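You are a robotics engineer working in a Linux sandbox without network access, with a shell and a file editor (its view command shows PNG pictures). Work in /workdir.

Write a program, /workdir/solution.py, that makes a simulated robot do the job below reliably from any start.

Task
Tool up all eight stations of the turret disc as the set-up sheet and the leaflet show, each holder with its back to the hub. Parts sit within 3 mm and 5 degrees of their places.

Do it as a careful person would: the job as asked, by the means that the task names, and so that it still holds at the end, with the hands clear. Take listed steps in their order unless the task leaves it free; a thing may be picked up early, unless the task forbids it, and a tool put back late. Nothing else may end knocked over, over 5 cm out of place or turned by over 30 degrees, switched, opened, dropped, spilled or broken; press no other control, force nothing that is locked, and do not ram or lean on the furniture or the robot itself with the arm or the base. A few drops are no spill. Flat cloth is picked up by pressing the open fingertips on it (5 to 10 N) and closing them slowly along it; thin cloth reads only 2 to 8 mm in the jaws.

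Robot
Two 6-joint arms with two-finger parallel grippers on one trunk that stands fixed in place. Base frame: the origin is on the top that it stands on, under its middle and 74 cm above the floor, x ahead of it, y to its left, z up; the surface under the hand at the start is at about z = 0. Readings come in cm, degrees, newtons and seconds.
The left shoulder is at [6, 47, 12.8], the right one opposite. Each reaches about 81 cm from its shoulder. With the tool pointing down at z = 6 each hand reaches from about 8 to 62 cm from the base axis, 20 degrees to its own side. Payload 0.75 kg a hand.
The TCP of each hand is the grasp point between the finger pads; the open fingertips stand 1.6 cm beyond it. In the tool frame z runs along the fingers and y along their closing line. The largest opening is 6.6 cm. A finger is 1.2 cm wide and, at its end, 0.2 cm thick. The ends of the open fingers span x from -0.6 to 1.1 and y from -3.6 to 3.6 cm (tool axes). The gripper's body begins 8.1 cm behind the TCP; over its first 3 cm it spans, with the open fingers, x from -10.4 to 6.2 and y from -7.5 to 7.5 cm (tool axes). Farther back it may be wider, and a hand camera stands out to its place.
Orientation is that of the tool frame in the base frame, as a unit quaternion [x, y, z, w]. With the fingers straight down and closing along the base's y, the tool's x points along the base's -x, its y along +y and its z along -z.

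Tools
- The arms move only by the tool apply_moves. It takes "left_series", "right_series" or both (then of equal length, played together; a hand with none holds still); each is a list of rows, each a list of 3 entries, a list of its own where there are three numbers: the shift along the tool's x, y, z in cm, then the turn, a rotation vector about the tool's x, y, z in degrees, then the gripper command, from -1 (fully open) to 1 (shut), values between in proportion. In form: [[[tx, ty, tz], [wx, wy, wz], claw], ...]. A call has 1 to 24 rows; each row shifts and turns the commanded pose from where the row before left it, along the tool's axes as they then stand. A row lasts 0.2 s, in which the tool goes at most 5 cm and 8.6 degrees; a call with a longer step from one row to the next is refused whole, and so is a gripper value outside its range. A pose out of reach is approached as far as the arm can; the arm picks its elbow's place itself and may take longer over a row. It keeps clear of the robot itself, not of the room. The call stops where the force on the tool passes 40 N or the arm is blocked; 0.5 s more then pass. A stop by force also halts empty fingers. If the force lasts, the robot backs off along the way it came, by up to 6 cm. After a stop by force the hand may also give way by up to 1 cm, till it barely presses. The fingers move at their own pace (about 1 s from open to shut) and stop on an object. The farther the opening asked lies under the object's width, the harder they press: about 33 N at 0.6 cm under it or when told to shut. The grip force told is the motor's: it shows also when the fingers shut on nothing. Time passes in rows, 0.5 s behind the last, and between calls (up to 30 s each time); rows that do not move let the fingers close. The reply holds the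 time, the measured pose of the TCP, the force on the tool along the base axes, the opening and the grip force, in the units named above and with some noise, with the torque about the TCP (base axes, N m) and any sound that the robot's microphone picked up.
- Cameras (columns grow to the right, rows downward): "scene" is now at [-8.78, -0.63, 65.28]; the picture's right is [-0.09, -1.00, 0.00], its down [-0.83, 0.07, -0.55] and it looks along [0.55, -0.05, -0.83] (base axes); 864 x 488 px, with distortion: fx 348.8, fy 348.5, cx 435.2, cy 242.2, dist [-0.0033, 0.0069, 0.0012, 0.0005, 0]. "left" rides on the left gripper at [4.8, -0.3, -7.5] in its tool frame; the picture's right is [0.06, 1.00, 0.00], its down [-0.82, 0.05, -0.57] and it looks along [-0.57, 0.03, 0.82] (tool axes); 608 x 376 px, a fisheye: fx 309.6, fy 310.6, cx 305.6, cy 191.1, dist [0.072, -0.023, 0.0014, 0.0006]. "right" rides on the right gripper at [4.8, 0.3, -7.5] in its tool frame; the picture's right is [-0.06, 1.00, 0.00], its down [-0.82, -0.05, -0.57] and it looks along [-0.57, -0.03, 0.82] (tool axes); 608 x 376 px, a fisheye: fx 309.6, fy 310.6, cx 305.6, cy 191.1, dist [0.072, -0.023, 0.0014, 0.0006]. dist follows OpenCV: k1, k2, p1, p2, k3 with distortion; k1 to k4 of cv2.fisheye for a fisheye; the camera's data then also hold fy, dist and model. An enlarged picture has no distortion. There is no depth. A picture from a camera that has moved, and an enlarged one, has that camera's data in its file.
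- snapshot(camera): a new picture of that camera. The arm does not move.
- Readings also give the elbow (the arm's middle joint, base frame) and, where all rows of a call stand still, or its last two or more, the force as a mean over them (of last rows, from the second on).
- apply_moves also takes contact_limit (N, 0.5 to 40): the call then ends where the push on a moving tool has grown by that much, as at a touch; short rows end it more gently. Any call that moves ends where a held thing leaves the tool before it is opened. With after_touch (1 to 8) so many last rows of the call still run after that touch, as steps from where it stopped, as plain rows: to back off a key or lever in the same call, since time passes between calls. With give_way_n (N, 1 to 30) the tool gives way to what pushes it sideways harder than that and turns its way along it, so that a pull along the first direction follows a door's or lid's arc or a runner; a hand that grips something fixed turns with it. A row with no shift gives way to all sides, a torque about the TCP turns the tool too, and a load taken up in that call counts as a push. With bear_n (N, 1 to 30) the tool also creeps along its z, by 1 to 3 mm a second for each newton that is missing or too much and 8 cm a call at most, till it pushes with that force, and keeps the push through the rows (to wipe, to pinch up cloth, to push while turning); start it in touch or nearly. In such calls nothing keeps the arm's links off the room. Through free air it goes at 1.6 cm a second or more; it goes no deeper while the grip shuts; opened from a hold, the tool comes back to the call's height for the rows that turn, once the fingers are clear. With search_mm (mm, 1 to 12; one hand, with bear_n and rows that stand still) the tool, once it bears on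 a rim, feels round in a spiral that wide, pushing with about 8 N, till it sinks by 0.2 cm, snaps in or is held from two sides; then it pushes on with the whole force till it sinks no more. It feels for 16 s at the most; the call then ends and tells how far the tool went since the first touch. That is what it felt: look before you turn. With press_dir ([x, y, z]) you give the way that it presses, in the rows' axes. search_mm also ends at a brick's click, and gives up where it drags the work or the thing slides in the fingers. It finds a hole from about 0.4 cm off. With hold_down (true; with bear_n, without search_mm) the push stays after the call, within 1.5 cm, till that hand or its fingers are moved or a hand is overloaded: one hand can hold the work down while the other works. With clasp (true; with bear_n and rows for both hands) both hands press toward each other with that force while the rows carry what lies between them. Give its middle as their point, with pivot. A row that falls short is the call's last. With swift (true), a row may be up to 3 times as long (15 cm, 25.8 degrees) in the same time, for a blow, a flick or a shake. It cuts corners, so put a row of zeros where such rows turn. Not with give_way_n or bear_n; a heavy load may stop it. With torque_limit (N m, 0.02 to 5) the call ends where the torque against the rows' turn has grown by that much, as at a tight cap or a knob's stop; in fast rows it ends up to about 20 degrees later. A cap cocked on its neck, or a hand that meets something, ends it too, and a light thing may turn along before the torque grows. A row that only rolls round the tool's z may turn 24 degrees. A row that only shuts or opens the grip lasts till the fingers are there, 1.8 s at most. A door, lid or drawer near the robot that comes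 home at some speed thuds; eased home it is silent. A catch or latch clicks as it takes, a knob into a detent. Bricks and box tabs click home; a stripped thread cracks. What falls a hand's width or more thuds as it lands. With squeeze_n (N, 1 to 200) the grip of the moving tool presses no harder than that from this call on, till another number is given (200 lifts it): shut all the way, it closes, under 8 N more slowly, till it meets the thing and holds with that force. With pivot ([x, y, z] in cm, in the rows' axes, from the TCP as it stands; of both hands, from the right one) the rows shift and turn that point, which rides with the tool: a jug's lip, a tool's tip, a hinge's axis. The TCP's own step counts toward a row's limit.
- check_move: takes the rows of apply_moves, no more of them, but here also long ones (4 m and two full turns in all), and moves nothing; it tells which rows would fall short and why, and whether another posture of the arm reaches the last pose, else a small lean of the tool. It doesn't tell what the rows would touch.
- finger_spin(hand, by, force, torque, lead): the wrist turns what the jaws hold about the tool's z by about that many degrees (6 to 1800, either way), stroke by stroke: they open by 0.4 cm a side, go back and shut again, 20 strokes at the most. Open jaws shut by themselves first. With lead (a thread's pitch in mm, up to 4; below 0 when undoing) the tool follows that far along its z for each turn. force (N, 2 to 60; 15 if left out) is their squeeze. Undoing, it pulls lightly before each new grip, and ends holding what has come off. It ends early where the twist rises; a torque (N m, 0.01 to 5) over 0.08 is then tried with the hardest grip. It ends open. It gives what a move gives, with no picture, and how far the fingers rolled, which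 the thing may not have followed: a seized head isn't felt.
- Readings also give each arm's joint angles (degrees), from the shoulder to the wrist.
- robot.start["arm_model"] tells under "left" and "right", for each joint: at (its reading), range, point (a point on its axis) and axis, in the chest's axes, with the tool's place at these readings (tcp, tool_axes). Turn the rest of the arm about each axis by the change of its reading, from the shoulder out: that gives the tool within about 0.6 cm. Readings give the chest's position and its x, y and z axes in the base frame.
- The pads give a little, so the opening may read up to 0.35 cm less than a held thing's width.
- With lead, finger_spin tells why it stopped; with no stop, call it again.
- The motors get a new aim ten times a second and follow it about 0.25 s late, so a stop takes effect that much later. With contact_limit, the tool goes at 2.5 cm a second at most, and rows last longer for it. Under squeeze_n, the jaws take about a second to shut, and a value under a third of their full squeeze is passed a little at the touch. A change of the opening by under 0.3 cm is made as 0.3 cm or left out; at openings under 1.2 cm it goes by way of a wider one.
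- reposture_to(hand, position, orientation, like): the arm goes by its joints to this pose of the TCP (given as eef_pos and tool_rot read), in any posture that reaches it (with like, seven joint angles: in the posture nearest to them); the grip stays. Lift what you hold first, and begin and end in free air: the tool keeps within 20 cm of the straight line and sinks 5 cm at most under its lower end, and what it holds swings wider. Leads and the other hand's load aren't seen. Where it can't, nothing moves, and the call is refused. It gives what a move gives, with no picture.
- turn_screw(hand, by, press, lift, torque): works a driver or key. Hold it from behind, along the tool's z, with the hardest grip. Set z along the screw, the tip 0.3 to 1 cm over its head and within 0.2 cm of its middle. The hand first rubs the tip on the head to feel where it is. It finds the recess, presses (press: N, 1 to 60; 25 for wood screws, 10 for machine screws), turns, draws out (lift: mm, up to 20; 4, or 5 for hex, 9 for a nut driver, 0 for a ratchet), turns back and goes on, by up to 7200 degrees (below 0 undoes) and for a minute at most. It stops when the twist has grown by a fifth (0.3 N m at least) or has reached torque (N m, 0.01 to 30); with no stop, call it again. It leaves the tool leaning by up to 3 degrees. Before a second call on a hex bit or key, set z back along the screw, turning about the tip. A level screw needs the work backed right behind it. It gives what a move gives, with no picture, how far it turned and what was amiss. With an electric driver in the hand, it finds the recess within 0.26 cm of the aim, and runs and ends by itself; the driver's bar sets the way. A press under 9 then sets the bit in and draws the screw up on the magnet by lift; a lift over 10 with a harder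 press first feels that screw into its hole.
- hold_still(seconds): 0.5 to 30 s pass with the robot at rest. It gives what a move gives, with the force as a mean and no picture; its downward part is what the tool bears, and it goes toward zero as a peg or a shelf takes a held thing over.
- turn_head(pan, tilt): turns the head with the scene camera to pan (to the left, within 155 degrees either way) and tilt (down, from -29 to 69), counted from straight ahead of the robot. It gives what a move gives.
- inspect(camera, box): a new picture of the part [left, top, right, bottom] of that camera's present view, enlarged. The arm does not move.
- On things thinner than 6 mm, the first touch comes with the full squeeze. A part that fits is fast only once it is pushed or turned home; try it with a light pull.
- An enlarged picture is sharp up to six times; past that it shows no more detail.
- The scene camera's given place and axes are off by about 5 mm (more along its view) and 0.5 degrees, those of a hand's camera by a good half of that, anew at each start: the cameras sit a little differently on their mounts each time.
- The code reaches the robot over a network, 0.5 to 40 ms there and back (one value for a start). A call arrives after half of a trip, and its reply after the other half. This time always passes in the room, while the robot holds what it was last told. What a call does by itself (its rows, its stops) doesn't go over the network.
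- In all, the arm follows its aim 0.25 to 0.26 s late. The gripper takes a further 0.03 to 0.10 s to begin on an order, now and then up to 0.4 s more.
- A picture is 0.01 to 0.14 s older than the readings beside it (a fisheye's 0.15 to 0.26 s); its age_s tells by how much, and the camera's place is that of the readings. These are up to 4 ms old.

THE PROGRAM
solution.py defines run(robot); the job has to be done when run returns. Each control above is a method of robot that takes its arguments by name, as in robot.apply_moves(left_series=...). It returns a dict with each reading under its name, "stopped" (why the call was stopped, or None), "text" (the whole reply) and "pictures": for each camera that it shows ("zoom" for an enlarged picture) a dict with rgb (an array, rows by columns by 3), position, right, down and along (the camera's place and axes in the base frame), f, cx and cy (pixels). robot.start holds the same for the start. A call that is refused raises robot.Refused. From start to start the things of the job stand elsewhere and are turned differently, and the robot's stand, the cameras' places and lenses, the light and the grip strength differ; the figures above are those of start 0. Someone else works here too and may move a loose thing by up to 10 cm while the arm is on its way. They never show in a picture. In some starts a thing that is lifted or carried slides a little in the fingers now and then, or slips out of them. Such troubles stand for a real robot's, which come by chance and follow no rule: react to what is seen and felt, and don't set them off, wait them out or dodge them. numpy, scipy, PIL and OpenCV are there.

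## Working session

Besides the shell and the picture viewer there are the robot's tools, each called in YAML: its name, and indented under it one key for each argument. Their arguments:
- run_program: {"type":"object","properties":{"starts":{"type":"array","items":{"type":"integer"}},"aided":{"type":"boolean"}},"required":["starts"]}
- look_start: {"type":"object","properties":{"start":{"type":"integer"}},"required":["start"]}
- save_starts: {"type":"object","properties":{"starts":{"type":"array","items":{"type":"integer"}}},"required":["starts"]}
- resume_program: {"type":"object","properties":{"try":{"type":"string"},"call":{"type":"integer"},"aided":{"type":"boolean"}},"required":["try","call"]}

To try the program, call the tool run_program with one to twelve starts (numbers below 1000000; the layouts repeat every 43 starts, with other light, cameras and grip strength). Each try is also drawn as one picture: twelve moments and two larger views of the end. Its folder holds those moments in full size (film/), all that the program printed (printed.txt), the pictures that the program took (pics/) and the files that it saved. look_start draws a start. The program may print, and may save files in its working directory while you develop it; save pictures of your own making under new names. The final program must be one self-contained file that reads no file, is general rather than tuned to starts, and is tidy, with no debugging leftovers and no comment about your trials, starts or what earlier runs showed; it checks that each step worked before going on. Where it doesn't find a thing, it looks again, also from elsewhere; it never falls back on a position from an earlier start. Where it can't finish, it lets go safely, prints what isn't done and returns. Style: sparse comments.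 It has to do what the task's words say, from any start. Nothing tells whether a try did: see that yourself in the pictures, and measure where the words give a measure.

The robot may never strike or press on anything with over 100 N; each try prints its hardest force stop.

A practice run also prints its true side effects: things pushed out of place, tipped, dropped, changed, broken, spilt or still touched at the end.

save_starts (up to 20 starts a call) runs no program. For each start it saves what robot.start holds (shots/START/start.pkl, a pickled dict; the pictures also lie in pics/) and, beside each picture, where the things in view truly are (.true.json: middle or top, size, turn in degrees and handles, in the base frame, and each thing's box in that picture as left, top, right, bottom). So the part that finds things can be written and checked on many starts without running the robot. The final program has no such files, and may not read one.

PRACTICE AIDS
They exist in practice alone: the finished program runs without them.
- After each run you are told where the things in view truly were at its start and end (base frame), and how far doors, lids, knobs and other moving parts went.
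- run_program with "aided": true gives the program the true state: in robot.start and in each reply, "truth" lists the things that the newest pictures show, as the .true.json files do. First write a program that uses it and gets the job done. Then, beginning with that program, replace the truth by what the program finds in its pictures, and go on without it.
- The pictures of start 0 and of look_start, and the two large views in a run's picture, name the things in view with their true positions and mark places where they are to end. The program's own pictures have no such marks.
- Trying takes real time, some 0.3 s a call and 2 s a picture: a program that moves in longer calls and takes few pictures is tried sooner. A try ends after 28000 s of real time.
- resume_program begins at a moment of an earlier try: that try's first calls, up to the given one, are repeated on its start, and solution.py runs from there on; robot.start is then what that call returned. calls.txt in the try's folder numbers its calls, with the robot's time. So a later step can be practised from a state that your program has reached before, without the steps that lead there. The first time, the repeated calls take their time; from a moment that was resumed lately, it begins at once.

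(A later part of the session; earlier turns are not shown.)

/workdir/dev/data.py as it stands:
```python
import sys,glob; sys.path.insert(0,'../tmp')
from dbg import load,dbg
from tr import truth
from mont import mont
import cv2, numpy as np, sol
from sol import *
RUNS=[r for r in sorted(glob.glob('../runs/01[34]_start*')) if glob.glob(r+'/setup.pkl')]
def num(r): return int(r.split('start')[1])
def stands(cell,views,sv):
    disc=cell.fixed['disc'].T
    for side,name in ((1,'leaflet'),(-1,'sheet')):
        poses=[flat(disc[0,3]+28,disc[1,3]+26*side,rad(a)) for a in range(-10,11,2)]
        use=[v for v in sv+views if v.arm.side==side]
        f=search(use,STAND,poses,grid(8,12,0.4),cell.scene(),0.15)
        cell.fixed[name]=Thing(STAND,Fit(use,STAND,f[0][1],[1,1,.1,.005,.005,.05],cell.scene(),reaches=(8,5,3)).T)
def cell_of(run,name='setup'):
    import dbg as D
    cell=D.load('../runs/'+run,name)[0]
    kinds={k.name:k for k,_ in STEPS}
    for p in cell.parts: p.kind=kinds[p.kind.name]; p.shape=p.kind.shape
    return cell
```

```bash
cd /workdir && cat src/f_finder.py src/g_planner.py
```

```text
# ---------------------------------------------------------------- finding the parts

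SURE = 7.0  # the least worth of a match that is believed
Match = collections.namedtuple("Match", "worth kind T")


class Finder:
    """Finds parts in a set of views, by their colours and their edges."""

    def __init__(self, cell, views, but=()):
        self.cell, self.views, self.things = cell, views, cell.scene(but)
        self.racks = [cell.fixed["holder rack"], cell.fixed["tool rack"]]

    def votes(self, view, P, hue):
        """1 where the view shows that hue, -1 where it shows bare table or rack, 0 where it can't tell."""
        votes = np.zeros(len(P))
        seen = view.visible(P, self.things)
        hues, eye = view.sample(view.hues, P[seen]), view.T[:3, 3]
        behind = eye + (P[seen] - eye) * (eye[2] - 0.1) / np.maximum(eye[2] - P[seen, 2:], 0.1)
        alike = [t for t in self.things
                 if t not in self.racks and hue == (t.kind.hue if isinstance(t, Part) else STEEL)]
        plain = view.visible(behind, alike) & self.cell.on_table(behind) if len(behind) else True
        votes[seen] = 1.0 * ((hues == hue) & plain) - (hues <= BLUE)
        return votes

    def blobs(self, hue, centre, spans, most):
        """The places where the views agree on something of that hue."""
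        P = grid(*spans, 0.7) + centre * [1, 1, 0]
        shape = [len(np.unique(P[:, axis])) for axis in (0, 1)]
        levels = []
        for z in (0.7, 1.7, 3.3, 5, 8.3):
            votes = np.array([self.votes(view, P + z * Z, hue) for view in self.views])
            total = (votes > 0).sum(0) ** 0.5 - (votes < 0).sum(0)
            levels.append(cv2.blur(total.clip(0).reshape(shape), (3, 3)).ravel())
        strength, found = np.max(levels, 0) + 0.2 * np.sum(levels, 0), []
        while len(found) < most and strength.max() > 0.6:
            found.append(P[strength.argmax()])
            strength[norm(P - found[-1], axis=1) < 3.2] = 0
        return found

    def possible(self, kind, T):
        """Whether the part stays out of the table and the fixtures, but for its shank."""
        P = kind.shape.skin
        P = move(T, P[P[:, 2] > 0.8] if T[2, 2] > 0.9 else P)
        return P[:, 2].min() > -0.8 and all(t.distance(P).min() > -0.9 for t in self.cell.fixed.values())

    def judge(self, kind, place):
        """The best views of the place, the things near it, and a function that fits and rates a part there."""
        P = grid(2, 2, 1) + place
        clear = np.array([view.visible(P, self.things).mean() / norm(view.T[:3, 3] - place) for view in self.views])
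        views = [self.views[i] for i in np.argsort(-clear)[:3] if clear[i] > 0.3 * clear.max()]
        near = [t for t in self.things if t.distance([place], 30)[0] < 25]
        patches = []
        for view in views:
            eye = view.T[:3, 3]
            ray = unit(place - eye)
            across = unit(np.cross(ray, view.T[:3, 1]))
            P = place + grid(6, 6, 0.3) @ [across, np.cross(ray, across), ray]
            votes = self.votes(view, P, kind.hue)
            votes = np.maximum(2 * votes, 0.5 * votes) if kind.is_drill else votes  # drills are thin, and they mirror
            patches.append((eye, eye + 2 * (P[votes != 0] - eye), votes[votes != 0] * 0.09))

        def rate(T, spread):
            fit = Fit(views, kind.shape, T, spread, near, reaches=(7, 5, 3))
            back = inv(fit.T)
            area = sum(votes @ kind.shape.hides(move(back, eye), move(back, P)) for eye, P, votes in patches)
            worth = (0.5 * area + fit.worth) / max(1, len(views)) ** 0.5
            return Match(worth if self.possible(kind, fit.T) else 0, kind, fit.T)

        return views, near, rate

    def match(self, kind, place):
        """The likeliest pose of such a part near the place."""
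        views, near, rate = self.judge(kind, place * [1, 1, 0] + (self.cell.top_at(place) + 3) * Z)
        if not views:
            return Match(0, kind, None)
        tops = {self.cell.top_at(place + step) for step in grid(2, 2, 2)}
        poses = [shift(place * [1, 1, 0] + z * Z) @ T for z in tops for T in kind.rests]
        starts = search(views, kind.shape, poses, grid(2.4, 2.4, 0.3), near)[:10]
        holes = [hole for hole in self.cell.holes(kind) if norm((hole - place)[:2]) < 4]
        poses = [pose(rz(rad(yaw)), hole) for hole in holes for yaw in range(0, 360, 360 if kind.is_round else 10)]
        starts += search(views, kind.shape, poses, grid(0.3, 0.3, 0.3), near)[:4]
        level = best_match(rate(T, [0.4, 0.4, 0.15, 0.03, 0.03, 0.15]) for _, T in starts)
        about = shift(move(level.T, kind.shape.mid))
        poses = [about @ twist([0, 0, z, *rad(tilt) * rz(rad(way))[:, 0]]) @ inv(about) @ level.T
                 for z in (-0.4, 0.3, 1) for tilt in (8, 20) for way in range(0, 360, 45)]
        starts = search(views, kind.shape, poses, grid(1.2, 1.2, 0.3), near)[:3] + [(0, level.T)]
        leaning = best_match(rate(T, [0.4] * 3 + [0.15] * 3) for _, T in starts)
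        best = leaning if 0.9 * leaning.worth > level.worth else level
        dbg("    match", kind.name, place[:2], len(views), round(best.worth, 1), describe(kind, best.T))
        return best

    def rated(self, kind, T):
        place = move(T, kind.shape.mid)
        place[2] = max(place[2], self.cell.top_at(place) + 1)
        return self.judge(kind, place)[2](T, [0.2, 0.2, 0.1, 0.02, 0.02, 0.03])

    def accept(self, matches, wanted, least):
        """Takes matches for the wanted kinds, the best first; what one explains can't bear out another."""
        found = []
        while matches and best_match(matches).worth > least:
            best = best_match(matches)
            found.append(best)
            wanted.remove(best.kind)
            self.things.append(Part(best.kind, best.T))
            matches = [match for match in matches if match.worth > least and match.kind in wanted
                       and self.things[-1].distance(move(match.T, [match.kind.balance]))[0] > 0.3
                       and clearance(match.kind.shape, match.T[None], best.kind.shape, best.T)[0] > -0.4]
            matches = [self.rated(match.kind, match.T) if norm((match.T - best.T)[:3, 3]) < 11 else match
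                       for match in matches]
        return found

    def parts(self, kinds, centre, spans):
        """Up to one match for each entry of kinds."""
        wanted, matches = list(kinds), []
        racked = [self.rated(kind, shift(hole)) for kind in kinds if kind.is_drill
                  for hole in self.cell.holes(kind) if (np.abs(hole - centre)[:2] < spans).all()]
        found = self.accept(racked, wanted, 2.5)
        for hue in (STEEL, RED, BRASS):
            alike = [kind for kind in wanted if kind.hue == hue]
            for place in self.blobs(hue, centre, spans, 2 * len(alike) + 3) if alike else []:
                matches += [self.match(kind, place) for kind in dict.fromkeys(alike)]
        return found + self.accept(matches, wanted, SURE)


def best_match(matches):
    return max(matches, key=lambda match: match.worth)


def describe(kind, T):
    return f"at {move(T, kind.shape.mid).round(1)}, leaning {deg(np.arccos(T[2, 2])):.0f}, turned {deg(yaw_of(T)):.0f}"


# ---------------------------------------------------------------- choosing grasps

HOVER = 1.5  # of a shank's end over its hole
TIGHT = 0.12  # the least room for a hand at a part
PASSING_COST, PARKING_COST, NO_PLAN = 3.0, 4.0, 100.0
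SKEWS = [pose(rx(rad(a)) @ rz(rad(b))) for a in (0, -14, 14) for b in (0, -18, 18)]

# A part at T in the arm's grip, which is that one of its kind's grasps. The hand comes with that opening, and
# turned from the grip by the skew: the closing jaws then square the part up.
Hold = collections.namedtuple("Hold", "cost arm number grip width T opening skew", defaults=(None, None, SKEWS[0]))
Meeting = collections.namedtuple("Meeting", "q hold")
# From the first hold the part goes to the meeting, if there is one, or else into one of the goal's places.
Plan = collections.namedtuple("Plan", "cost first meeting goal")


def strain(arm, q, weight):
    """The cost of postures: near a limit, a stretched elbow, a straight wrist, a hard-worked shoulder; inf for NaN."""
    spare = np.minimum(q - arm.limits[:, 0], arm.limits[:, 1] - q).min(-1)
    effort = (gravity(q) + gravity(q, 0, 0, 1.45 * weight, HAND))[..., 1]
    cost = (((rad(55) - q[..., 2]).clip(0) / rad(25)) ** 2 + ((rad(32) - q[..., 4]).clip(0) / rad(20)) ** 2
            + ((rad(5) - spare).clip(0) / rad(4)) ** 2 + 0.6 * (effort - 11.5).clip(0) ** 2
            + 8 * (effort - 13).clip(0) ** 2)
    for failed in arm.failed:
        cost = cost + 4 * (np.abs(q - failed).max(-1) < rad(6))
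    return np.where((spare > rad(0.7)) & (effort < 14), cost, np.inf)


def access(arm, kind, poses, grasps, things, way_out, spares, tight=TIGHT):
    """The cost of each grasp on a part at each of the poses, from free air and back; and the opening to use."""
    tools = poses[:, None] @ grasps.grips
    lean = np.arccos(-tools[..., 2, 2].clip(-1, 1))
    costs, openings = np.full(lean.shape, np.inf), np.zeros(lean.shape)
    i, j = np.nonzero((lean < rad(80)) & np.isfinite(grasps.costs))
    tools, widths, weight = tools[i, j], grasps.widths[j], kind.weight
    q, back, out = (arm.solve(T) for T in (tools, tools @ kind.backed(grasps.grips)[j], shift(way_out) @ tools))
    sight = np.arccos(unit(tools[:, :3, :3] @ arm.mount[:3, 3])[:, 2])
    cost = (grasps.costs[j] + strain(arm, q, weight) + 0.3 * (strain(arm, back, 0) + strain(arm, out, weight))
            + 0.5 * (lean[i, j] / rad(45)) ** 2 + 0.3 * (sight / rad(60)) ** 2)
    smooth = np.isfinite(cost) & (np.maximum(np.abs(back - q), np.abs(out - q)).max(-1) < 0.6)
    for width, spare in itertools.product(set(widths), spares):
        k = np.nonzero(smooth & (widths == width) & (costs[i, j] > cost + 0.6))[0]
        room = np.full(len(k), FAR)
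        for goal, share, gap in ((q, 0, width + spare), (back, 0.4, width + spare), (back, 1, width + spare),
                                 (out, 0.4, width), (out, 1, width)):
            if len(k):
                room = np.minimum(room, arm.clearance(q[k] + share * (goal - q)[k], things, gap))
                k, room = k[room > tight], room[room > tight]
        total = cost[k] + 2.5 * (0.9 - room).clip(0) + 15 * (0.25 - room).clip(0) + 0.7 * (spares[0] - spare)
        better = total < costs[i[k], j[k]]
        k = k[better]
        costs[i[k], j[k]], openings[i[k], j[k]] = total[better], width + spare
    return costs, openings


@functools.lru_cache(None)
def skewed_grasps(kind):
    """The grasps with the hand turned by each skew but the first; inf where the open fingers would meet the part."""
    grips, widths, costs = kind.grasps
    found = []
    for skew in SKEWS[1:]:
        room = np.zeros(len(grips))
        for width in set(widths):
            alike = widths == width
            room[alike] = clearance(gripper_shape(width + WIDE), grips[alike] @ skew, kind.shape, pose())
        found.append(Grasps(grips @ skew, widths, np.where(room > 0.2, costs + 2.5, np.inf)))
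    return found


def blindness(arm, kind, grips):
    """The cost of grips from which the hand's camera sees a round part end-on, or the hole under a part not at all."""
    seen = inv(grips @ arm.mount)
    ray = unit(move(seen, -(kind.depth + HOVER) * Z))
    end_on = rad(26) - np.arccos(np.abs((ray * seen[:, :3, 2]).sum(1)))
    aside = np.abs(np.arctan2(ray[:, 1], ray[:, 2])) - rad(27)
    cost = (kind.is_round + kind.is_drill) * (end_on.clip(0) / rad(14)) ** 2 + (aside.clip(0) / rad(8)) ** 2
    return cost.clip(0, 6)


class Goal:
    """Places into which a part may be put, and what each grasp costs there. station: None away from the disc."""

    def __init__(self, cell, part, places, station=None):
        self.cell, self.part, self.station = cell, part, station
        self.poses = (np.reshape(places, (-1, 1, 4, 4)) @ part.kind.spins).reshape(-1, 4, 4)
        self.onward = np.zeros(len(self.poses))

    def costs(self):
        return {arm: self.access(arm, self.poses, self.part.kind.grasps) for arm in self.cell.arms}

    def access(self, arm, poses, grasps, tight=TIGHT):
        kind, things = self.part.kind, self.cell.obstacles(arm, [self.part], alone=True)
        way_out = (kind.depth + HOVER) * Z
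        costs, _ = access(arm, kind, shift(0.25 * Z) @ poses, grasps, things, way_out, (NARROW,), tight)
        return costs + blindness(arm, kind, grasps.grips)

    def as_held(self, arm, poses):
        return self.access(arm, poses, Grasps(arm.grip[None], np.array([arm.width]), np.zeros(1)), 0.05)[:, 0]

    def to_go(self):
        return {arm: (costs + self.onward[:, None]).min(0, initial=np.inf) for arm, costs in self.costs.items()}

    def best_for(self, arm):
        """The cost and the pose of the best place for the part as that arm holds it."""
        costs = self.as_held(arm, self.poses) + self.onward
        return (costs.min(), self.poses[costs.argmin()]) if len(costs) else (np.inf, None)

    def leading_to(self, goal):
        """Counts these places as stops on the way to the other goal."""
        to_go, spins = goal.to_go(), len(self.part.kind.spins)
        onward = np.min([(costs + to_go[arm]).min(1) for arm, costs in self.costs.items()], 0)
        self.onward = PARKING_COST + onward.reshape(-1, spins).min(1).repeat(spins)
        return self


class Planner:
    def __init__(self, cell):
        self.cell = cell

    def way_out(self, part):
        """Straight up, unless something hangs over the part."""
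        things = self.cell.scene([part])
        ways = [Z] + [unit(Z + slope * rz(rad(a))[:, 0]) for slope in (0.5, 1.2, 3) for a in range(0, 360, 30)]
        poses = shift(np.array(ways)[:, None] * np.linspace(0, LIFT, 8)[:, None]) @ part.T
        room = np.min([clearance(part.shape, poses.reshape(-1, 4, 4), t.shape, t.T) for t in things], 0).reshape(-1, 8)
        if room[0, 0] < -0.7:
            return LIFT * Z
        margin = (room[:, 1:].min(1) - min(0.25, room[0, 0] - 0.1)).clip(None, 0)
        return LIFT * ways[margin.argmax()]

    def picks(self, part, also=()):
        """The holds that can be had on the part, the cheapest first; skewed ones too, where none is easy."""
        if part.arm:
            return [Hold(0, part.arm, None, part.arm.grip, part.arm.width)]
        kind, poses, way_out = part.kind, part.T @ part.kind.spins, self.way_out(part)

        def holds_with(grasps, skew, spares):
            for arm in self.cell.arms:
                things = self.cell.obstacles(arm, [part], alone=True) + list(also)
                costs, openings = access(arm, kind, poses, grasps, things, way_out, spares)
                for j, (i, grip, width) in enumerate(zip(costs.argmin(0), kind.grasps.grips, grasps.widths)):
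                    if costs[i, j] < np.inf:
                        yield Hold(costs[i, j], arm, j, grip, width, poses[i], openings[i, j], skew)

        holds = list(holds_with(kind.grasps, SKEWS[0], (WIDE, NARROW)))
        if not any(hold.cost < 4.5 for hold in holds):
            for grasps, skew in zip(skewed_grasps(kind), SKEWS[1:]):
                holds += holds_with(grasps, skew, (WIDE,))
        return sorted(holds, key=lambda hold: hold.cost)[:150]

    def hemmed_in(self, part):
        """Whether the holders that are yet to go in before this part would keep the hands from it."""
        disc, kinds = self.cell.fixed["disc"].T, [kind for kind, _ in STEPS]
        coming = [Thing(kind.shape, disc @ station(number)) for kind, numbers in STEPS[:2] for number in numbers
                  if not self.cell.stacks[number] and kinds.index(kind) <= kinds.index(part.kind)]
        if not any(norm(thing.T[:3, 3] - part.centre) < 15 for thing in coming):
            return False
        now, later = (min([hold.cost for hold in self.picks(part, also)], default=NO_PLAN) for also in ([], coming))
        return later > now + 3

    def parking(self, part):
        """The racks' free holes that take the part."""
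        others = [p for p in self.cell.parts if p is not part and p.T is not None and not p.arm]
        yaws = range(0, 360, 360 if part.kind.is_round else 30)
        places = np.array([pose(rz(rad(yaw)), hole) for hole in self.cell.holes(part.kind) for yaw in yaws])
        room = np.min([clearance(part.shape, places, p.shape, p.T) for p in others], 0)
        return Goal(self.cell, part, places[room > 0.8])

    def bare_spot(self, arm):
        """Where the hand, pointing down, can lay its load on the table however that hangs; and a pose over that."""
        reach = norm(move(inv(arm.grip), arm.load.shape.skin), axis=1).max()
        spots = grid(15, 48, 3) + self.cell.table_area()[0] + 1.9 * Z
        room = np.min([t.distance(spots, 20) for t in self.cell.scene()], 0)
        low = pose(rz(rad(np.arange(0, 360, 45)))[:, None] @ ry(np.pi), spots)
        high = shift((reach + 0.5) * Z) @ low
        q = arm.solve(low)
        cost = (strain(arm, q, 7) + strain(arm, arm.solve(high), 7) + (reach + 4 - room).clip(0)
                + q[..., 0] ** 2 + 0.1 * np.abs(q[..., 5] - arm.q[5]))
        i = np.unravel_index(np.nanargmin(cost), cost.shape)
        return low[i], high[i]

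    @staticmethod
    def partners(kind, grip, width, wanted):
        """The wanted grasps that another hand can take beside this one: their numbers, grips and room."""
        found = []
        for other in set(kind.grasps.widths[wanted]):
            numbers = np.nonzero(wanted & (kind.grasps.widths == other))[0]
            grips = (kind.spins[::2, None] @ kind.grasps.grips[numbers]).reshape(-1, 4, 4)
            numbers = np.tile(numbers, len(kind.spins[::2]))
            room = np.where(grips[:, :3, 2] @ grip[:3, 2] < 0.5, FAR, 0)
            for back in (0, 2):
                for coming, going, gap, own_gap in ((back, 0, other + MEDIUM, width), (0, back, other, width + NARROW)):
                    ok = room > 0.35
                    room[ok] = np.minimum(room[ok], clearance(gripper_shape(gap), grips[ok] @ shift(-coming * Z),
                                                              gripper_shape(own_gap), grip @ shift(-going * Z)))
            found += [entry for entry in zip(numbers, grips, room) if entry[2] > 0.35]
        return found

    @functools.lru_cache(None)
    def meeting_places(self, arm):
        rng, count = self.cell.rng, 12000
        places = rng.uniform([12, -16, 11], [38, 16, 26], (count, 3))
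        tools = pose(Rotation.from_quat(rng.normal(size=(count, 4))).as_matrix(), places)
        q = arm.solve(tools)
        over_disc = (15 - norm(places[:, :2] - self.cell.fixed["disc"].T[:2, 3], axis=1)).clip(0, 5)
        cost = strain(arm, q, 7) + 0.06 * (places[:, 2] - 11) + 0.08 * over_disc
        q, cost = q[cost < 2], cost[cost < 2]
        free = arm.clearance(q, self.cell.obstacles(arm, alone=True), 4.0) > ROOM
        return q[free], cost[free]

    def offers(self, kind, hold):
        """Postures in which the hold's arm may offer the part, the part's poses there, and the costs.

        Its weight is not to turn the part in the fingers, there or on the way.
        """
        arm = hold.arm
        q, cost = self.meeting_places(arm)
        start = arm.q if hold.T is None else arm.solve(hold.T @ hold.grip @ hold.skew)
        tools = arm.tool(start + np.linspace(0, 1, 5)[:, None, None] * (q - start))
        torque = kind.weight / 100 * np.abs(np.cross(move(inv(hold.grip), kind.balance), tools[..., 2, :3])[..., 1])
        excess = (torque[-1] - 0.06).clip(0) + (torque.max(0) - torque[0].clip(0.06)).clip(0)
        return q, tools[-1] @ inv(hold.grip), cost + (30 if kind.is_by_shank(hold.width) else 10) * excess

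    def meeting(self, kind, hold, offers, number, grip):
        """The best of the offers for the other arm to take the part with that grip."""
        giver, taker, width = hold.arm, self.cell.other(hold.arm), kind.grasps.widths[number]
        q, parts, cost = offers
        at, back = taker.solve(parts @ grip), taker.solve(parts @ grip @ kind.backed(grip))
        cost = cost + strain(taker, at, 7) + 0.3 * strain(taker, back, 0)
        cost = np.where(np.abs(at - back).max(1) < 0.5, cost, np.inf)
        for i in np.argsort(cost)[:12]:
            if cost[i] > 4:
                break
            away = giver.solve(giver.tool(q[i]) @ kind.backed(hold.grip))
            if not np.abs(away - q[i]).max() < 0.5:
                continue
            rooms = (giver.clearance(np.array([q[i], away]), self.cell.obstacles(giver, alone=True), hold.width,
                                     (kind.shape, hold.grip)),
                     taker.clearance(np.array([at[i], back[i]]),
                                     self.cell.obstacles(taker, alone=True) + giver.bodies(q[i])[1:], width + MEDIUM))
            if np.min(rooms) > ROOM:
                return Meeting(q[i], Hold(cost[i], taker, number, grip, width, parts[i], width + MEDIUM))
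        return None

    def by_passing(self, kind, holds, to_go, best):
        """The best plan, or a cheaper one whose second step passes the part to the other hand."""
        for hold in holds:
            rest = hold.cost + PASSING_COST + to_go[self.cell.other(hold.arm)]
            options = [(rest[number] + 2 * max(0, 1 - room), number, grip) for number, grip, room
                       in self.partners(kind, hold.grip, hold.width, rest < best.cost - 0.6)]
            offers = options and self.offers(kind, hold)
            for cost, number, grip in sorted(options, key=lambda option: option[0])[:8]:
                meeting = self.meeting(kind, hold, offers, number, grip) if cost < best.cost - 0.6 else None
                if meeting and cost + meeting.hold.cost < best.cost:
                    best = Plan(cost + meeting.hold.cost, hold, meeting, None)
        return best

    def by_passing_twice(self, kind, holds, to_go, best):
        before = {}
        for arm, costs in to_go.items():
            least = before[self.cell.other(arm)] = np.full(len(costs), np.inf)
            for last in np.argsort(costs)[:6]:
                cost = costs[last] + PASSING_COST + 1 + kind.grasps.costs
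                grip, width = kind.grasps.grips[last], kind.grasps.widths[last]
                for number, _, room in self.partners(kind, grip, width, cost < least):
                    least[number] = min(least[number], cost[number] + 2 * max(0, 1 - room))
        return self.by_passing(kind, holds[:20], before, best)

    def toward(self, part, holds, goal, best):
        to_go = goal.to_go()
        for hold in holds:
            cost = goal.best_for(hold.arm)[0] if part.arm else hold.cost + to_go[hold.arm][hold.number]
            if cost < best.cost:
                best = Plan(cost, hold, None, goal)
        return self.by_passing(part.kind, holds, to_go, best)

    def plan(self, part, holds, goal):
        """How to get the part from one of the holds to the goal: directly, from hand to hand, or by way of a rack."""
        best = self.toward(part, holds, goal, Plan(NO_PLAN, None, None, None))
        if holds and best.cost > 3 * PASSING_COST:
            best = self.by_passing_twice(part.kind, holds, goal.to_go(), best)
        if holds and best.cost > 3 * PARKING_COST and goal.station:
            best = self.toward(part, holds, self.parking(part).leading_to(goal), best)
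        return best

    def choose(self, parts, seats):
        """The part and the station to deal with first, in the cheapest allotment of the parts to the seats."""
        holds = {part: self.picks(part) for part in parts}
        goals = {number: Goal(self.cell, parts[0], seat, number) for number, seat in seats.items()}
        costs = {(part, number): self.plan(part, holds[part], goals[number]).cost for part in parts for number in seats}
        dbg("  costs", list(seats), [[round(float(costs[p, n]), 1) for n in seats] for p in parts])
        pairs = min((list(zip(parts, numbers)) for numbers in itertools.permutations(seats, len(parts))),
                    key=lambda pairs: sum(map(costs.get, pairs)))
        return min(pairs, key=lambda pair: (not pair[0].arm, costs[pair]))
```

```bash
cd /workdir && sed -n 1,420p src/h_job.py
```

```text
# ---------------------------------------------------------------- handling the parts

HOLE_SEARCH = [(0, 0), (0, 0), (0.17, 0), (-0.17, 0), (0, 0.17), (0, -0.17), (0.33, 0), (-0.33, 0)]
GOOD_SCORE = 0.55


def slips(part, T, degrees):
    """Poses that a held part may have taken: turned about the closing line, and about its shank if held by that."""
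    tool = T @ part.arm.grip
    spins = np.arange(-24, 25, 8) if part.kind.is_by_shank(part.arm.width) else [0]
    return [guess for spun in T @ pose(rz(rad(spins)))
            for guess in turned(spun, tool[:3, 3], tool[:3, 1], range(-degrees, degrees + 1, 4))]


def misfit(T, place):
    """How far a part at T is from that place, in cm and in degrees."""
    off = untwist(inv(place) @ T)
    return norm(off[:3]), deg(norm(off[3:]))


class Hands:
    """Picks parts up, passes them on and puts them into holes, each time by a close look."""

    def __init__(self, cell):
        self.cell = cell

    def go(self, arm, T):
        q = arm.solve(T)
        if np.isnan(q[0]) or not self.cell.travel(arm, q):
            arm.failed.append(q)
            raise Trouble(f"the {arm.name} arm finds no way")

    def see_loose(self, view, part, T):
        """The pose of a part that should lie at about T; None if the view doesn't show it."""
        kind, centre = part.kind, move(T, part.shape.mid)
        for span, degrees in ((1.2, 8), (3, 32)):
            guesses = [guess for alike in kind.lookalikes
                       for guess in turned(T @ alike, centre, Z, range(-degrees, degrees + 1, 8))]
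            fit = refit(view, kind.shape, T, guesses, grid(span, span, 0.15), [0.4, 0.4, 0.25, 0.04, 0.04, 0.1],
                        self.cell.scene([part]))
            if fit.score > GOOD_SCORE or kind.is_drill and fit.score > kind.least_score:
                break
        worth = Finder(self.cell, [view], [part]).rated(kind, fit.T).worth
        dbg("  see loose", round(fit.score, 2), fit.count, round(worth, 1), dbg.delta(T, fit.T), dbg.true_near(centre))
        dbg.draw("loose", view, (kind.shape, fit.T))
        return fit.T if fit.score > kind.least_score and worth > 2 else None

    def see_offered(self, view, part, T):
        """The pose of a part that the other hand holds at about T; None if the view doesn't show it."""
        offsets = grid(1.5, 1.5, 0.15) @ view.T[:3, :3].T
        fit = refit(view, part.shape, T, slips(part, T, 8), offsets, [0.4] * 3 + [0.08] * 3, [])
        dbg("  see offered", round(fit.score, 2), fit.count, dbg.delta(T, fit.T), dbg.true_near(move(T, part.shape.mid)))
        dbg.draw("offered", view, (part.shape, fit.T))
        return fit.T if fit.score > part.kind.least_score else None

    def see_held(self, part):
        """Measures how the part sits in the fingers, where it can slide and turn. False if that stays in doubt."""
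        arm, kind, tool = part.arm, part.kind, part.arm.tool()
        T = part.T = tool @ inv(arm.grip)
        if arm.gap < 0.6:
            arm.load = part.arm = None
            part.lose()
            raise Trouble(f"the {kind.name} has slipped out of the {arm.name} hand")
        view = self.cell.look(arm, part.centre, part.shape.radius + 1.5)
        offsets = np.vstack([grid(1.2, 1.2, 0.15) + y * Z for y in (-0.2, 0, 0.2)]) @ tool[:3, [0, 2, 1]].T
        arm.in_doubt = True
        # A drill's tilt hardly shows from its own hand, so it counts as unchanged.
        for degrees, tilt in [(0, 0.015)] if kind.is_drill else [(32, 0.12), (128, 0.12)]:
            fit = refit(view, kind.shape, T, slips(part, T, degrees), offsets, [0.3, 0.1, 0.3, 0.04, tilt, 0.04],
                        self.cell.scene(), tool)
            dbg("  see held", round(fit.score, 2), fit.count, dbg.delta(inv(tool) @ T, inv(tool) @ fit.T), round(deg(np.arccos(fit.T[2, 2])), 1), dbg.true_near(move(fit.T, part.shape.mid)))
            if_still, if_moved = (0.35, 0.3 + 1.5 / (fit.count + 1) ** 0.5) if kind.is_drill else (0.42, 0.53)
            if fit.score > (if_still if apart(kind.shape, fit.T, T) < 0.7 else if_moved):
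                part.T, arm.in_doubt = fit.T, False
                if fit.score > GOOD_SCORE:
                    break
        dbg.draw("held", view, (part.shape, fit.T))
        arm.grip = inv(part.T) @ tool
        return not arm.in_doubt

    def see_place(self, view, goal, place, part):
        """The place as this view shows it, which takes out what is left of the arm's errors there."""
        things, frame = [t for t in self.cell.scene() if isinstance(t, Part)] + [part], shift(place[:3, 3])
        fixture = min((self.cell.fixed[name] for name in FIXTURES), key=lambda t: norm((t.T - place)[:2, 3]))
        fit = refit(view, fixture.shape, fixture.T, [fixture.T], grid(0.6, 0.6, 0.15), [0.25] * 3 + [0.012] * 3,
                    things, frame)
        seen = fit.T @ inv(fixture.T) if fit.score > 0.25 else pose()
        dbg("  see place", round(fit.score, 2), fit.count, dbg.delta(place, seen @ place))
        dbg.draw("place", view, (fixture.shape, fit.T), (part.shape, part.T))
        for host in self.cell.stacks.get(goal.station, []):
            if host is not part:
                fit = Fit([view], host.shape, seen @ host.T, [0.1, 0.1, 0.08, 0.008, 0.008, 0.04],
                          [t for t in things if t is not host], frame, (9, 6, 4, 3))
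                dbg("  see host", round(fit.score, 2), fit.count, dbg.delta(seen @ place, fit.T @ inv(host.T) @ place))
                dbg.draw("host", view, (host.shape, fit.T), (part.shape, part.T))
                if fit.score > 0.25:
                    seen = shift(move(fit.T @ inv(host.T), place[:3, 3]) - move(seen, place[:3, 3])) @ seen
        return seen @ place

    def take(self, part, hold):
        """Closes the hold's hand on the part. False where it lies so differently that the plan is void."""
        arm, giver = hold.arm, part.arm
        grip = hold.grip @ hold.skew
        planned = hold.T @ grip
        self.go(arm, planned @ part.kind.backed(grip))
        arm.jaws(hold.opening)
        view = self.cell.look(arm, move(hold.T, part.shape.mid), part.shape.radius + 1.5)
        T = (self.see_offered if giver else self.see_loose)(view, part, hold.T)
        if not giver:
            if T is None:
                part.lose()
                raise Trouble(f"the {part.kind.name} is not where it was")
            part.T = T
            if np.greater(misfit(T @ grip, planned), (1, 9)).any():
                return False
        arm.failed.append(arm.solve(planned))
        if T is None or np.greater(misfit(T @ grip, planned), (1.8, 10)).any():
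            return False
        tool = T @ grip
        q = arm.solve(tool)
        if np.isnan(q[0]) or not arm.allowed([q]):
            return False
        arm.glide(tool, -tool[:3, 2], (*np.arange(part.kind.stroke(grip) - 0.9, 3.2, -1.6), 2.6, 1.4, 0.5, 0))
        d = untwist(inv(tool) @ arm.tool())
        arm.jaws(0)
        dbg("  grip", round(hold.width, 2), arm.gap, d[:3], deg(d[3:]), dbg.delta(tool, arm.tool()), arm.force)
        if not -0.55 < arm.gap - hold.width < 0.45:
            self.let_go(arm, hold.opening, part.kind.stroke(grip))
            raise Trouble(f"the {arm.name} hand missed the {part.kind.name}")
        arm.load, arm.grip, arm.width = part, hold.grip @ twist(d * [1, 0, 1, 0, 1, 0]), arm.gap
        part.arm = arm
        arm.failed.pop()
        return True

    def let_go(self, arm, opening, stroke=None):
        stroke, arm.load = stroke or arm.load.kind.stroke(arm.grip), None
        arm.relax()
        arm.jaws(opening)
        T = arm.tool()
        for back in (1.5, stroke):
            arm.line(T @ shift(-back * Z), speed=1.5, free=back == stroke)
        arm.sync()

    def pick(self, part, hold, way_out):
        arm = hold.arm
        self.cell.park(self.cell.other(arm))
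        if self.take(part, hold):
            start = arm.tool()
            if part.T[2, 2] > 0.9 and way_out[2] > 0.99 * LIFT:
                arm.slide(shift(part.kind.depth * Z) @ start, Z, part.T[:3, 3])
            arm.line(shift(way_out) @ start, free=False)
            self.see_held(part)

    def pass_on(self, part, meeting):
        giver, taker = part.arm, meeting.hold.arm
        self.cell.park(taker)
        self.go(giver, giver.tool(meeting.q))
        giver.line(giver.tool(meeting.q))
        giver.relax()
        as_planned = self.see_held(part) and np.less(misfit(part.T, meeting.hold.T), (1, 10)).all()
        if as_planned and self.take(part, meeting.hold._replace(T=part.T)):
            taker.relax()
            self.let_go(giver, giver.width + NARROW)
            self.cell.park(giver)
            self.see_held(part)

    def put(self, part, goal):
        """Puts the part into the best of the goal's places, unless it has shifted too far in the fingers.

        False if it does not go in.
        """
        arm, depth, sunk = part.arm, part.kind.depth, 0
        self.cell.park(self.cell.other(arm))
        place = goal.best_for(arm)[1]
        # From the shoulder's side: stretched out and loaded, that joint can sink but hardly rise.
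        away = Z + 0.35 * unit((arm.shoulder - place[:3, 3]) * [1, 1, 0])
        self.go(arm, shift(depth * Z + HOVER * away) @ place @ arm.grip)
        for aside in HOLE_SEARCH:
            if not self.see_held(part) or goal.as_held(arm, place[None])[0] == np.inf:
                return True
            view = self.cell.look(arm, place[:3, 3] + 2 * Z, 9)
            seen = self.see_place(view, goal, place, part)
            across = unit(view.T[:3, 0] * [1, 1, 0])
            seen = shift(aside[0] * np.cross(Z, across) + aside[1] * across) @ seen
            seated, tip = seen @ arm.grip, move(inv(arm.grip), -depth * Z)
            for steps in ((1, 0.65, 0.3, 0), (0.6, 0.3, 0), (0.6, 0.3, 0)):
                if norm(arm.glide(shift((depth + 0.2) * Z) @ seated, away, steps, tip)[:2]) < 0.09:
                    break
            left = arm.slide(shift(-0.2 * Z) @ seated, -Z, seen[:3, 3]) - 0.2
            dbg("  push", aside, round(left, 2))
            sunk += left < 0.5
            if left < 0.5 and (self.is_in_hole(part, goal, place) if self.see_held(part) else sunk > 1):
                break
            arm.slide(shift((depth + 0.3) * Z) @ seated, Z, seen[:3, 3])
            arm.line(shift(depth * Z + HOVER * away) @ seated, free=False)
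        else:
            arm.failed.append(arm.solve(place @ arm.grip))
            return False
        part.arm, part.T = None, place
        self.let_go(arm, arm.width + NARROW)
        self.check_seat(arm, part, goal, place)
        return True

    def is_in_hole(self, part, goal, place):
        """Whether the held part went down its hole with the hand, and did not just give way in the fingers."""
        view = self.cell.look(part.arm, place[:3, 3] + 2 * Z, 9)
        off, tilt = misfit(part.T, self.see_place(view, goal, place, part))
        dbg("  in hole", round(off, 2), round(tilt, 1))
        return off < 0.7 and tilt < 9

    def check_seat(self, arm, part, goal, place):
        """Makes sure that the part, let go, sits at its place; only then it counts as seated."""
        for attempt in range(3):
            view = self.cell.look_closely(arm, part) if attempt else self.cell.look(arm, place[:3, 3] + 2 * Z, 9)
            seen = self.see_place(view, goal, place, part)
            fit = refit(view, part.shape, seen, [seen], np.outer(np.arange(0, 3, 0.1), Z),
                        [0.06, 0.06, 0.3, 0.015, 0.015, 0.1], self.cell.scene([part]), seen)
            dbg("  seat", round(fit.score, 2), fit.count, dbg.delta(seen, fit.T), dbg.true_near(part.centre))
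            dbg.draw("seat", view, (part.shape, fit.T))
            if fit.score > part.kind.least_score and np.less(misfit(fit.T, seen), (0.27, 4.5)).all():
                part.T = place
                if goal.station:
                    part.station = goal.station
                    self.cell.stacks[goal.station].append(part)
                return
        part.T = place @ inv(seen) @ fit.T
        if fit.score < part.kind.least_score:
            part.lose()
        raise Trouble(f"the {part.kind.name} does not sit in its place")

    def lay_down(self, part, spot):
        """Lowers the part from over the spot until it bears on the table, and lets it go; it has to be found anew."""
        arm = part.arm
        for _ in range(20):
            left = (arm.tool() - spot)[2, 3]
            arm.line(shift(max(left - 1, 0) * Z) @ spot, free=False)
            if (arm.tool() - spot)[2, 3] > left - 0.4:
                break
        part.arm, part.T = None, arm.tool() @ inv(arm.grip)
        part.lose()
        self.let_go(arm, arm.width + WIDE)


# ---------------------------------------------------------------- the job

class Job:
    def __init__(self, robot):
        self.cell = Cell(robot)
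        self.planner, self.hands = Planner(self.cell), Hands(self.cell)
        self.trouble = None

    def find(self, views, centre, spans):
        lost = [part for part in self.cell.parts if part.T is None]
        for match in Finder(self.cell, views).parts([part.kind for part in lost], centre, spans):
            part = min((p for p in lost if p.kind is match.kind and p.T is None),
                       key=lambda p: norm(p.last_seen - match.T[:3, 3]))
            part.T = match.T
            dbg("found", match.kind.name, round(match.worth), describe(match.kind, match.T))
        dbg.dump("setup" if len(lost) == 13 else f"find{dbg.pics}", self.cell, views)

    def search(self, centre, spans):
        """Takes new views of that part of the table and looks for the lost parts in them."""
        cell, views = self.cell, []
        spots = cell.table_spots()
        spots = spots[(np.abs(spots - centre)[:, :2] <= spans).all(1)]
        cell.unknown = [Thing(block(-spans[0], spans[0], -spans[1], spans[1], 0, 8), shift(centre * [1, 1, 0]))]
        try:
            for arm in cell.arms:
                own = spots[:, 1] * arm.side >= 0
                if own.sum() > len(spots) / 4:
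                    cell.park(cell.other(arm))
                    arm.jaws(1.0)
                    cell.survey(arm, spots[own] if own.mean() < 0.75 else spots, views)
        finally:
            cell.unknown = []
        self.find(views, centre, spans)

    def find_lost(self, kind):
        """Looks for lost parts where they were last seen; then all over the table, if one of that kind is missing."""
        for part in self.cell.parts:
            if part.T is None and part.last_seen.any():
                self.search(part.last_seen, (14, 14))
                part.last_seen = np.zeros(3)
        if any(part.T is None and part.kind is kind for part in self.cell.parts):
            self.search(*self.cell.table_area())

    def lacking(self, kind, numbers):
        return [number for number in numbers if not any(part.kind is kind for part in self.cell.stacks[number])]

    def next_step(self):
        """The kind of part that is due, and the stations that still lack one."""
        steps = [(kind, self.lacking(kind, numbers)) for kind, numbers in STEPS]
        return next((step for step in steps if step[1]), None)

    def set_aside(self, part, unless_seen=False):
        """Lays the held part on the bare table, unless a look there settles how it sits in the fingers."""
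        spot, over = self.planner.bare_spot(part.arm)
        self.hands.go(part.arm, over)
        if not (unless_seen and self.hands.see_held(part)):
            self.hands.lay_down(part, spot)
            raise Trouble(f"the {part.kind.name} had to be laid down")

    def bring(self, part, goal):
        """Plans anew after each pick and each pass, until the part is in one of the goal's places."""
        for turn_number in range(10):
            if part.arm and part.arm.in_doubt:
                self.set_aside(part, unless_seen=True)
            holds = self.planner.picks(part)
            plan = self.planner.plan(part, holds, goal)
            dbg("PLAN", part.kind.name, goal.station, describe(part.kind, part.T), dbg.plan(plan))
            if not holds:
                part.lose()
                raise Trouble(f"no hand can take the {part.kind.name} where it lies")
            if not part.arm:
                self.hands.pick(part, plan.first or holds[0], self.planner.way_out(part))
            elif plan.first is None or turn_number == 9:
                self.set_aside(part)
            elif plan.meeting:
                self.hands.pass_on(part, plan.meeting)
            elif not self.hands.put(part, plan.goal):
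                self.set_aside(part)
            elif plan.goal is goal and not part.arm:
                return
        raise Trouble(f"the {part.kind.name} did not get to its place")

    def deliver(self, kind, numbers):
        parts = [part for part in self.cell.parts if part.kind is kind and not part.station and part.T is not None]
        if not parts:
            raise Trouble(f"no {kind.name} was found")
        part, number = self.planner.choose(parts, {number: self.cell.seat(number) for number in numbers})
        self.bring(part, Goal(self.cell, part, self.cell.seat(number), number))

    def stow_hemmed_in(self):
        """Puts parts that lie too near the disc into the racks while the hands can still get at them."""
        for part in self.cell.parts:
            if part.T is not None and not part.station and not part.stowed and self.planner.hemmed_in(part):
                part.stowed = True
                self.bring(part, self.planner.parking(part))

    def recover(self):
        """Takes stock after a trouble, and gets the hands into free air."""
        for arm in sorted(self.cell.arms, key=lambda arm: bool(arm.load and arm.load.arm is arm)):
            with contextlib.suppress(Trouble):
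                arm.relax()
                if arm.load and arm.load.arm is not arm:
                    self.hands.let_go(arm, arm.width + NARROW)
                elif arm.load:
                    arm.jaws(0)
                    arm.width = arm.gap
                    self.hands.see_held(arm.load)
            with contextlib.suppress(Trouble):
                self.cell.back_off(arm)

    def attempt(self, action, times):
        """Repeats the action after a trouble, so many times at the most."""
        for _ in range(times):
            try:
                action()
                return True
            except Trouble as trouble:
                dbg("TROUBLE", trouble)
                self.trouble = trouble
                self.recover()
        return False

    def set_up(self):
        self.find(self.cell.set_up(), *self.cell.table_area())

    def step(self):
        kind, numbers = self.next_step()
        for part in self.cell.parts:
            if part.arm and part.kind is not kind:
                self.bring(part, self.planner.parking(part))
        if not any(part.arm for part in self.cell.parts):
            self.find_lost(kind)
            self.stow_hemmed_in()
        self.deliver(kind, numbers)

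    def clear_hands(self):
        for arm in self.cell.arms:
            if arm.load:
                self.set_aside(arm.load)
        for arm in self.cell.arms:
            self.cell.park(arm)

    def run(self):
        going = self.attempt(self.set_up, 3)
        while going and self.next_step():
            going = self.attempt(self.step, 8)
        outcome = "All eight stations are tooled up." if going else f"Stopped because {self.trouble}."
        self.attempt(self.clear_hands, 3)
        for kind, numbers in STEPS:
            for number in self.lacking(kind, numbers):
                print(f"Not done: the {kind.name} of station {number}.")
        print(outcome)
```

```bash
cd /workdir && sed -n '421,$p' src/h_job.py; cat src/z_run.py; cat build.py; cat tmp/ed.py
```

```text
def run(robot):
    cv2.setNumThreads(1)
    Job(robot).run()
import glob,re,sys
src=''.join(open(f).read() for f in sorted(glob.glob('/workdir/src/*.py')))
if 'final' in sys.argv:
    out=[l for l in src.split('\n') if not re.match(r'\s*dbg[.(]',l)]
    open('/workdir/solution.py','w').write('\n'.join(out)); compile('\n'.join(out),'solution','exec')
else:
    open('/workdir/dev/sol.py','w').write(src.replace('import itertools\n','import itertools; from dbg import dbg\n',1))
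    if 'lib' not in sys.argv: open('/workdir/solution.py','w').write('''import os,sys,shutil; os.environ['OPENBLAS_NUM_THREADS']='1'; sys.path.insert(0,'/workdir/dev')
import sol
from dbg import dbg,Spy
def run(robot):
    shutil.copy(sol.__file__,'sol_used.py'); robot=Spy(robot); dbg.open(robot)
    import exp1
    try: (exp1 if os.getcwd().split('start')[-1] in %r else sol).run(robot)
    finally: dbg.close()
'''%[a for a in sys.argv if a.isdigit()])
def sub(path, old, new, count=1):
    path='/workdir/src/'+path
    s=open(path).read(); assert s.count(old)>=1, (path, old[:60]); assert count!=1 or s.count(old)==1,(path,old[:60],s.count(old))
    open(path,'w').write(s.replace(old,new))
def between(path, a, b, new):
    path='/workdir/src/'+path
    s=open(path).read(); i=s.index(a); j=s.index(b,i) if b else len(s); open(path,'w').write(s[:i]+new+s[j:])
```

```bash
cd /workdir && ls; ls runs 2>/dev/null | tail -20; cat tmp/lg tmp/sm; cat dev/t_f.py; cat dev/dbg.py
```

```text
build.py
dev
pics
runs
shots
solution.py
src
start0
tmp
029_start6
029_start9
030_start11
030_start17
030_start19
030_start21
030_start23
030_start40
031_start45
031_start49
031_start53
031_start59
031_start63
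031_start69
033_start47
033_start50
033_start51
033_start55
033_start56
033_start63
#!/bin/bash
grep "${2:-PLAN\|TROUBLE\|STOP\|push\|  seat\|grip\|in hole\|see [lho][oef][olf]\|no way\|no line\|check_move}" /workdir/runs/$1/log.txt | sed 's/  */ /g; s/\[ /[/g; s/ \]/]/g; s/black holder/BLK/; s/silver holder/SLV/; s/leaning/ln/; s/turned/yaw/' | cut -c1-${3:-170}
#!/bin/bash
# summary of a batch
for d in /workdir/runs/$1_start*; do r=$(basename $d); echo "== $r $(tail -1 $d/printed.txt | cut -c1-100)"; /workdir/tmp/lg $r 'TROUBLE\|narrow way\|no way\|no line\|end:\|push (0\.\|push (-\|push (0, -\|push (0, 0\.\|push (0, 0) [1-9]\|push (0, 0) 0\.[3-9]' 150 | head -${2:-14}; done
from data import *
import dbg as D
run=sys.argv[1]
cell,views=D.load('../runs/'+run,'setup')
cell.parts=[Part(k) for k,n in STEPS for _ in n]
for m in Finder(cell,views).parts([p.kind for p in cell.parts],*cell.table_area()): print(m.kind.name,round(m.worth),describe(m.kind,m.T))
"""Development logging; stripped from the final program."""
import re, pickle, time, os, copy, glob
import numpy as np
np.set_printoptions(precision=2, suppress=True, linewidth=200)
class Dbg:
    def __init__(s): s.f=None; s.rec=[]; s.robot=None; s.n=0; s.t=0; s.quiet=True; s.truth=None
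    def open(s,robot):
        s.f=open('log.txt','w'); s.robot=robot; s.quiet=False; s.w0=time.time()
    def __call__(s,*a):
        if s.f: print(f'[{s.t:4.0f} c{s.n} p{s.pics}]',*a,file=s.f,flush=True)
        elif not s.quiet: print(*a)
    pics=0
    def when(s,c,*a):
        if c: s(*a)
    def data(s,*a):
        if s.f: s.rec.append(copy.deepcopy(a))
    def view(s,v,picture):
        v.index=s.pics; v.truth=s.truth
    def true(s,*names):
        return [(t['centre'],t['yaw']) for t in s.things() if t['name'] in names]
    def things(s):
        t=s.truth or []
        return t['things'] if isinstance(t,dict) else t
    def true_near(s,c):
        T=[t for t in s.things() if t['name'] not in('leaflet','set-up sheet')]
        if not T: return ''
        t=min(T,key=lambda t:np.linalg.norm(np.array(t['centre'])-c)); return f"true {t['name'][:5]} {t['centre']} y{t['yaw']} t{t['tilt']}"
    def delta(s,A,B):
        import sol
        d=sol.untwist(sol.inv(A)@B); R=A[:3,:3]
        return f"d{(R@d[:3]).round(2)}{np.degrees(R@d[3:]).round(1)}"
    def plan(s,p):
        import sol
        def h(x):
            if x.T is None: return x.arm.name
            t=x.T@x.grip; return f"{x.arm.name} w{x.width:.1f} lean{np.degrees(np.arccos(-t[2,2])):.0f} c{x.cost:.1f}"
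        if p.first is None: return 'NONE'
        return f"cost {p.cost:.1f} {h(p.first)}"+(f" > {h(p.meeting.hold)}" if p.meeting else '' if p.goal.station else ' PARK')
    def draw(s,label,view,*items):
        if not s.f: return
        import cv2
        k=400/view.size.max(); im=cv2.resize(view.rgb[:,:,::-1],None,fx=k,fy=k,interpolation=cv2.INTER_AREA)
        for (shape,T),c in zip(items,((0,255,0),(0,255,255),(255,0,255))):
            for p in view.edges(shape,T)[1]: cv2.circle(im,tuple(int(x) for x in ((p+.5)*k-.5).round()),0,c,-1)
        os.makedirs('ov',exist_ok=True); cv2.imwrite(f'ov/{view.index:03d}_{label}.png',im)
        s.rec.append(('view',label,view.index,view.arm.name,view.q,view.gap,view.T,view.f,view.centre,view.grain,[T for _,T in items]))
    def dump(s,name,*obj):
        if not s.f: return
        class P(pickle.Pickler):
            def persistent_id(self,o):
                if o is s.robot: return 'robot'
                if isinstance(o,np.ndarray) and o.ndim==3 and o.size>200000: return 'big'
                return None
        with open(name+'.pkl','wb') as f: P(f).dump(obj)
    def close(s):
        import resource
        pickle.dump(s.rec,open('rec.pkl','wb')); u=resource.getrusage(0)
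        s('end: wall',round(time.time()-s.w0),'cpu',round(u.ru_utime+u.ru_stime),'MB',u.ru_maxrss//1024)
dbg=Dbg()
class Spy:
    def __init__(s,r): s._r=r; s.start=r.start; s.Refused=r.Refused
    def __getattr__(s,name):
        if name[0]=='_': raise AttributeError(name)
        def call(**kw):
            r=getattr(s._r,name)(**kw); dbg.n+=1; dbg.t=r.get('time_s',dbg.t)
            for l in r['text'].split('\n'):
                if l.strip() and not re.match(r'(left|right)[_ ](eef|tool_rot|wrist|moment|finger|grasp|joint|elbow|mean)|time_s|chest|head pan',l) and name not in('inspect','check_move'): dbg('      NOTE',name,l[:300])
            if r['pictures']: dbg.pics+=1; dbg.truth=r.get('truth')
            return r
        return call
def load(run,name):
    import cv2, sol
    class U(pickle.Unpickler):
        def persistent_load(self,i): return None
    obj=U(open(f'{run}/{name}.pkl','rb')).load(); files=sorted(glob.glob(f"{run}/pics/*zoom.png"),key=lambda f:int(f.split("/")[-1].split("_")[0]))
    def fix(o):
        if isinstance(o,sol.View):
            o.rgb=cv2.imread(files[o.index-1])[:,:,::-1].copy()
            o.__dict__.setdefault('grain',1)
            for k in [k for k,v in o.__dict__.items() if v is None and k!='truth']: del o.__dict__[k]
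        elif isinstance(o,(list,tuple)):
            for x in o: fix(x)
    fix(obj); return obj
```

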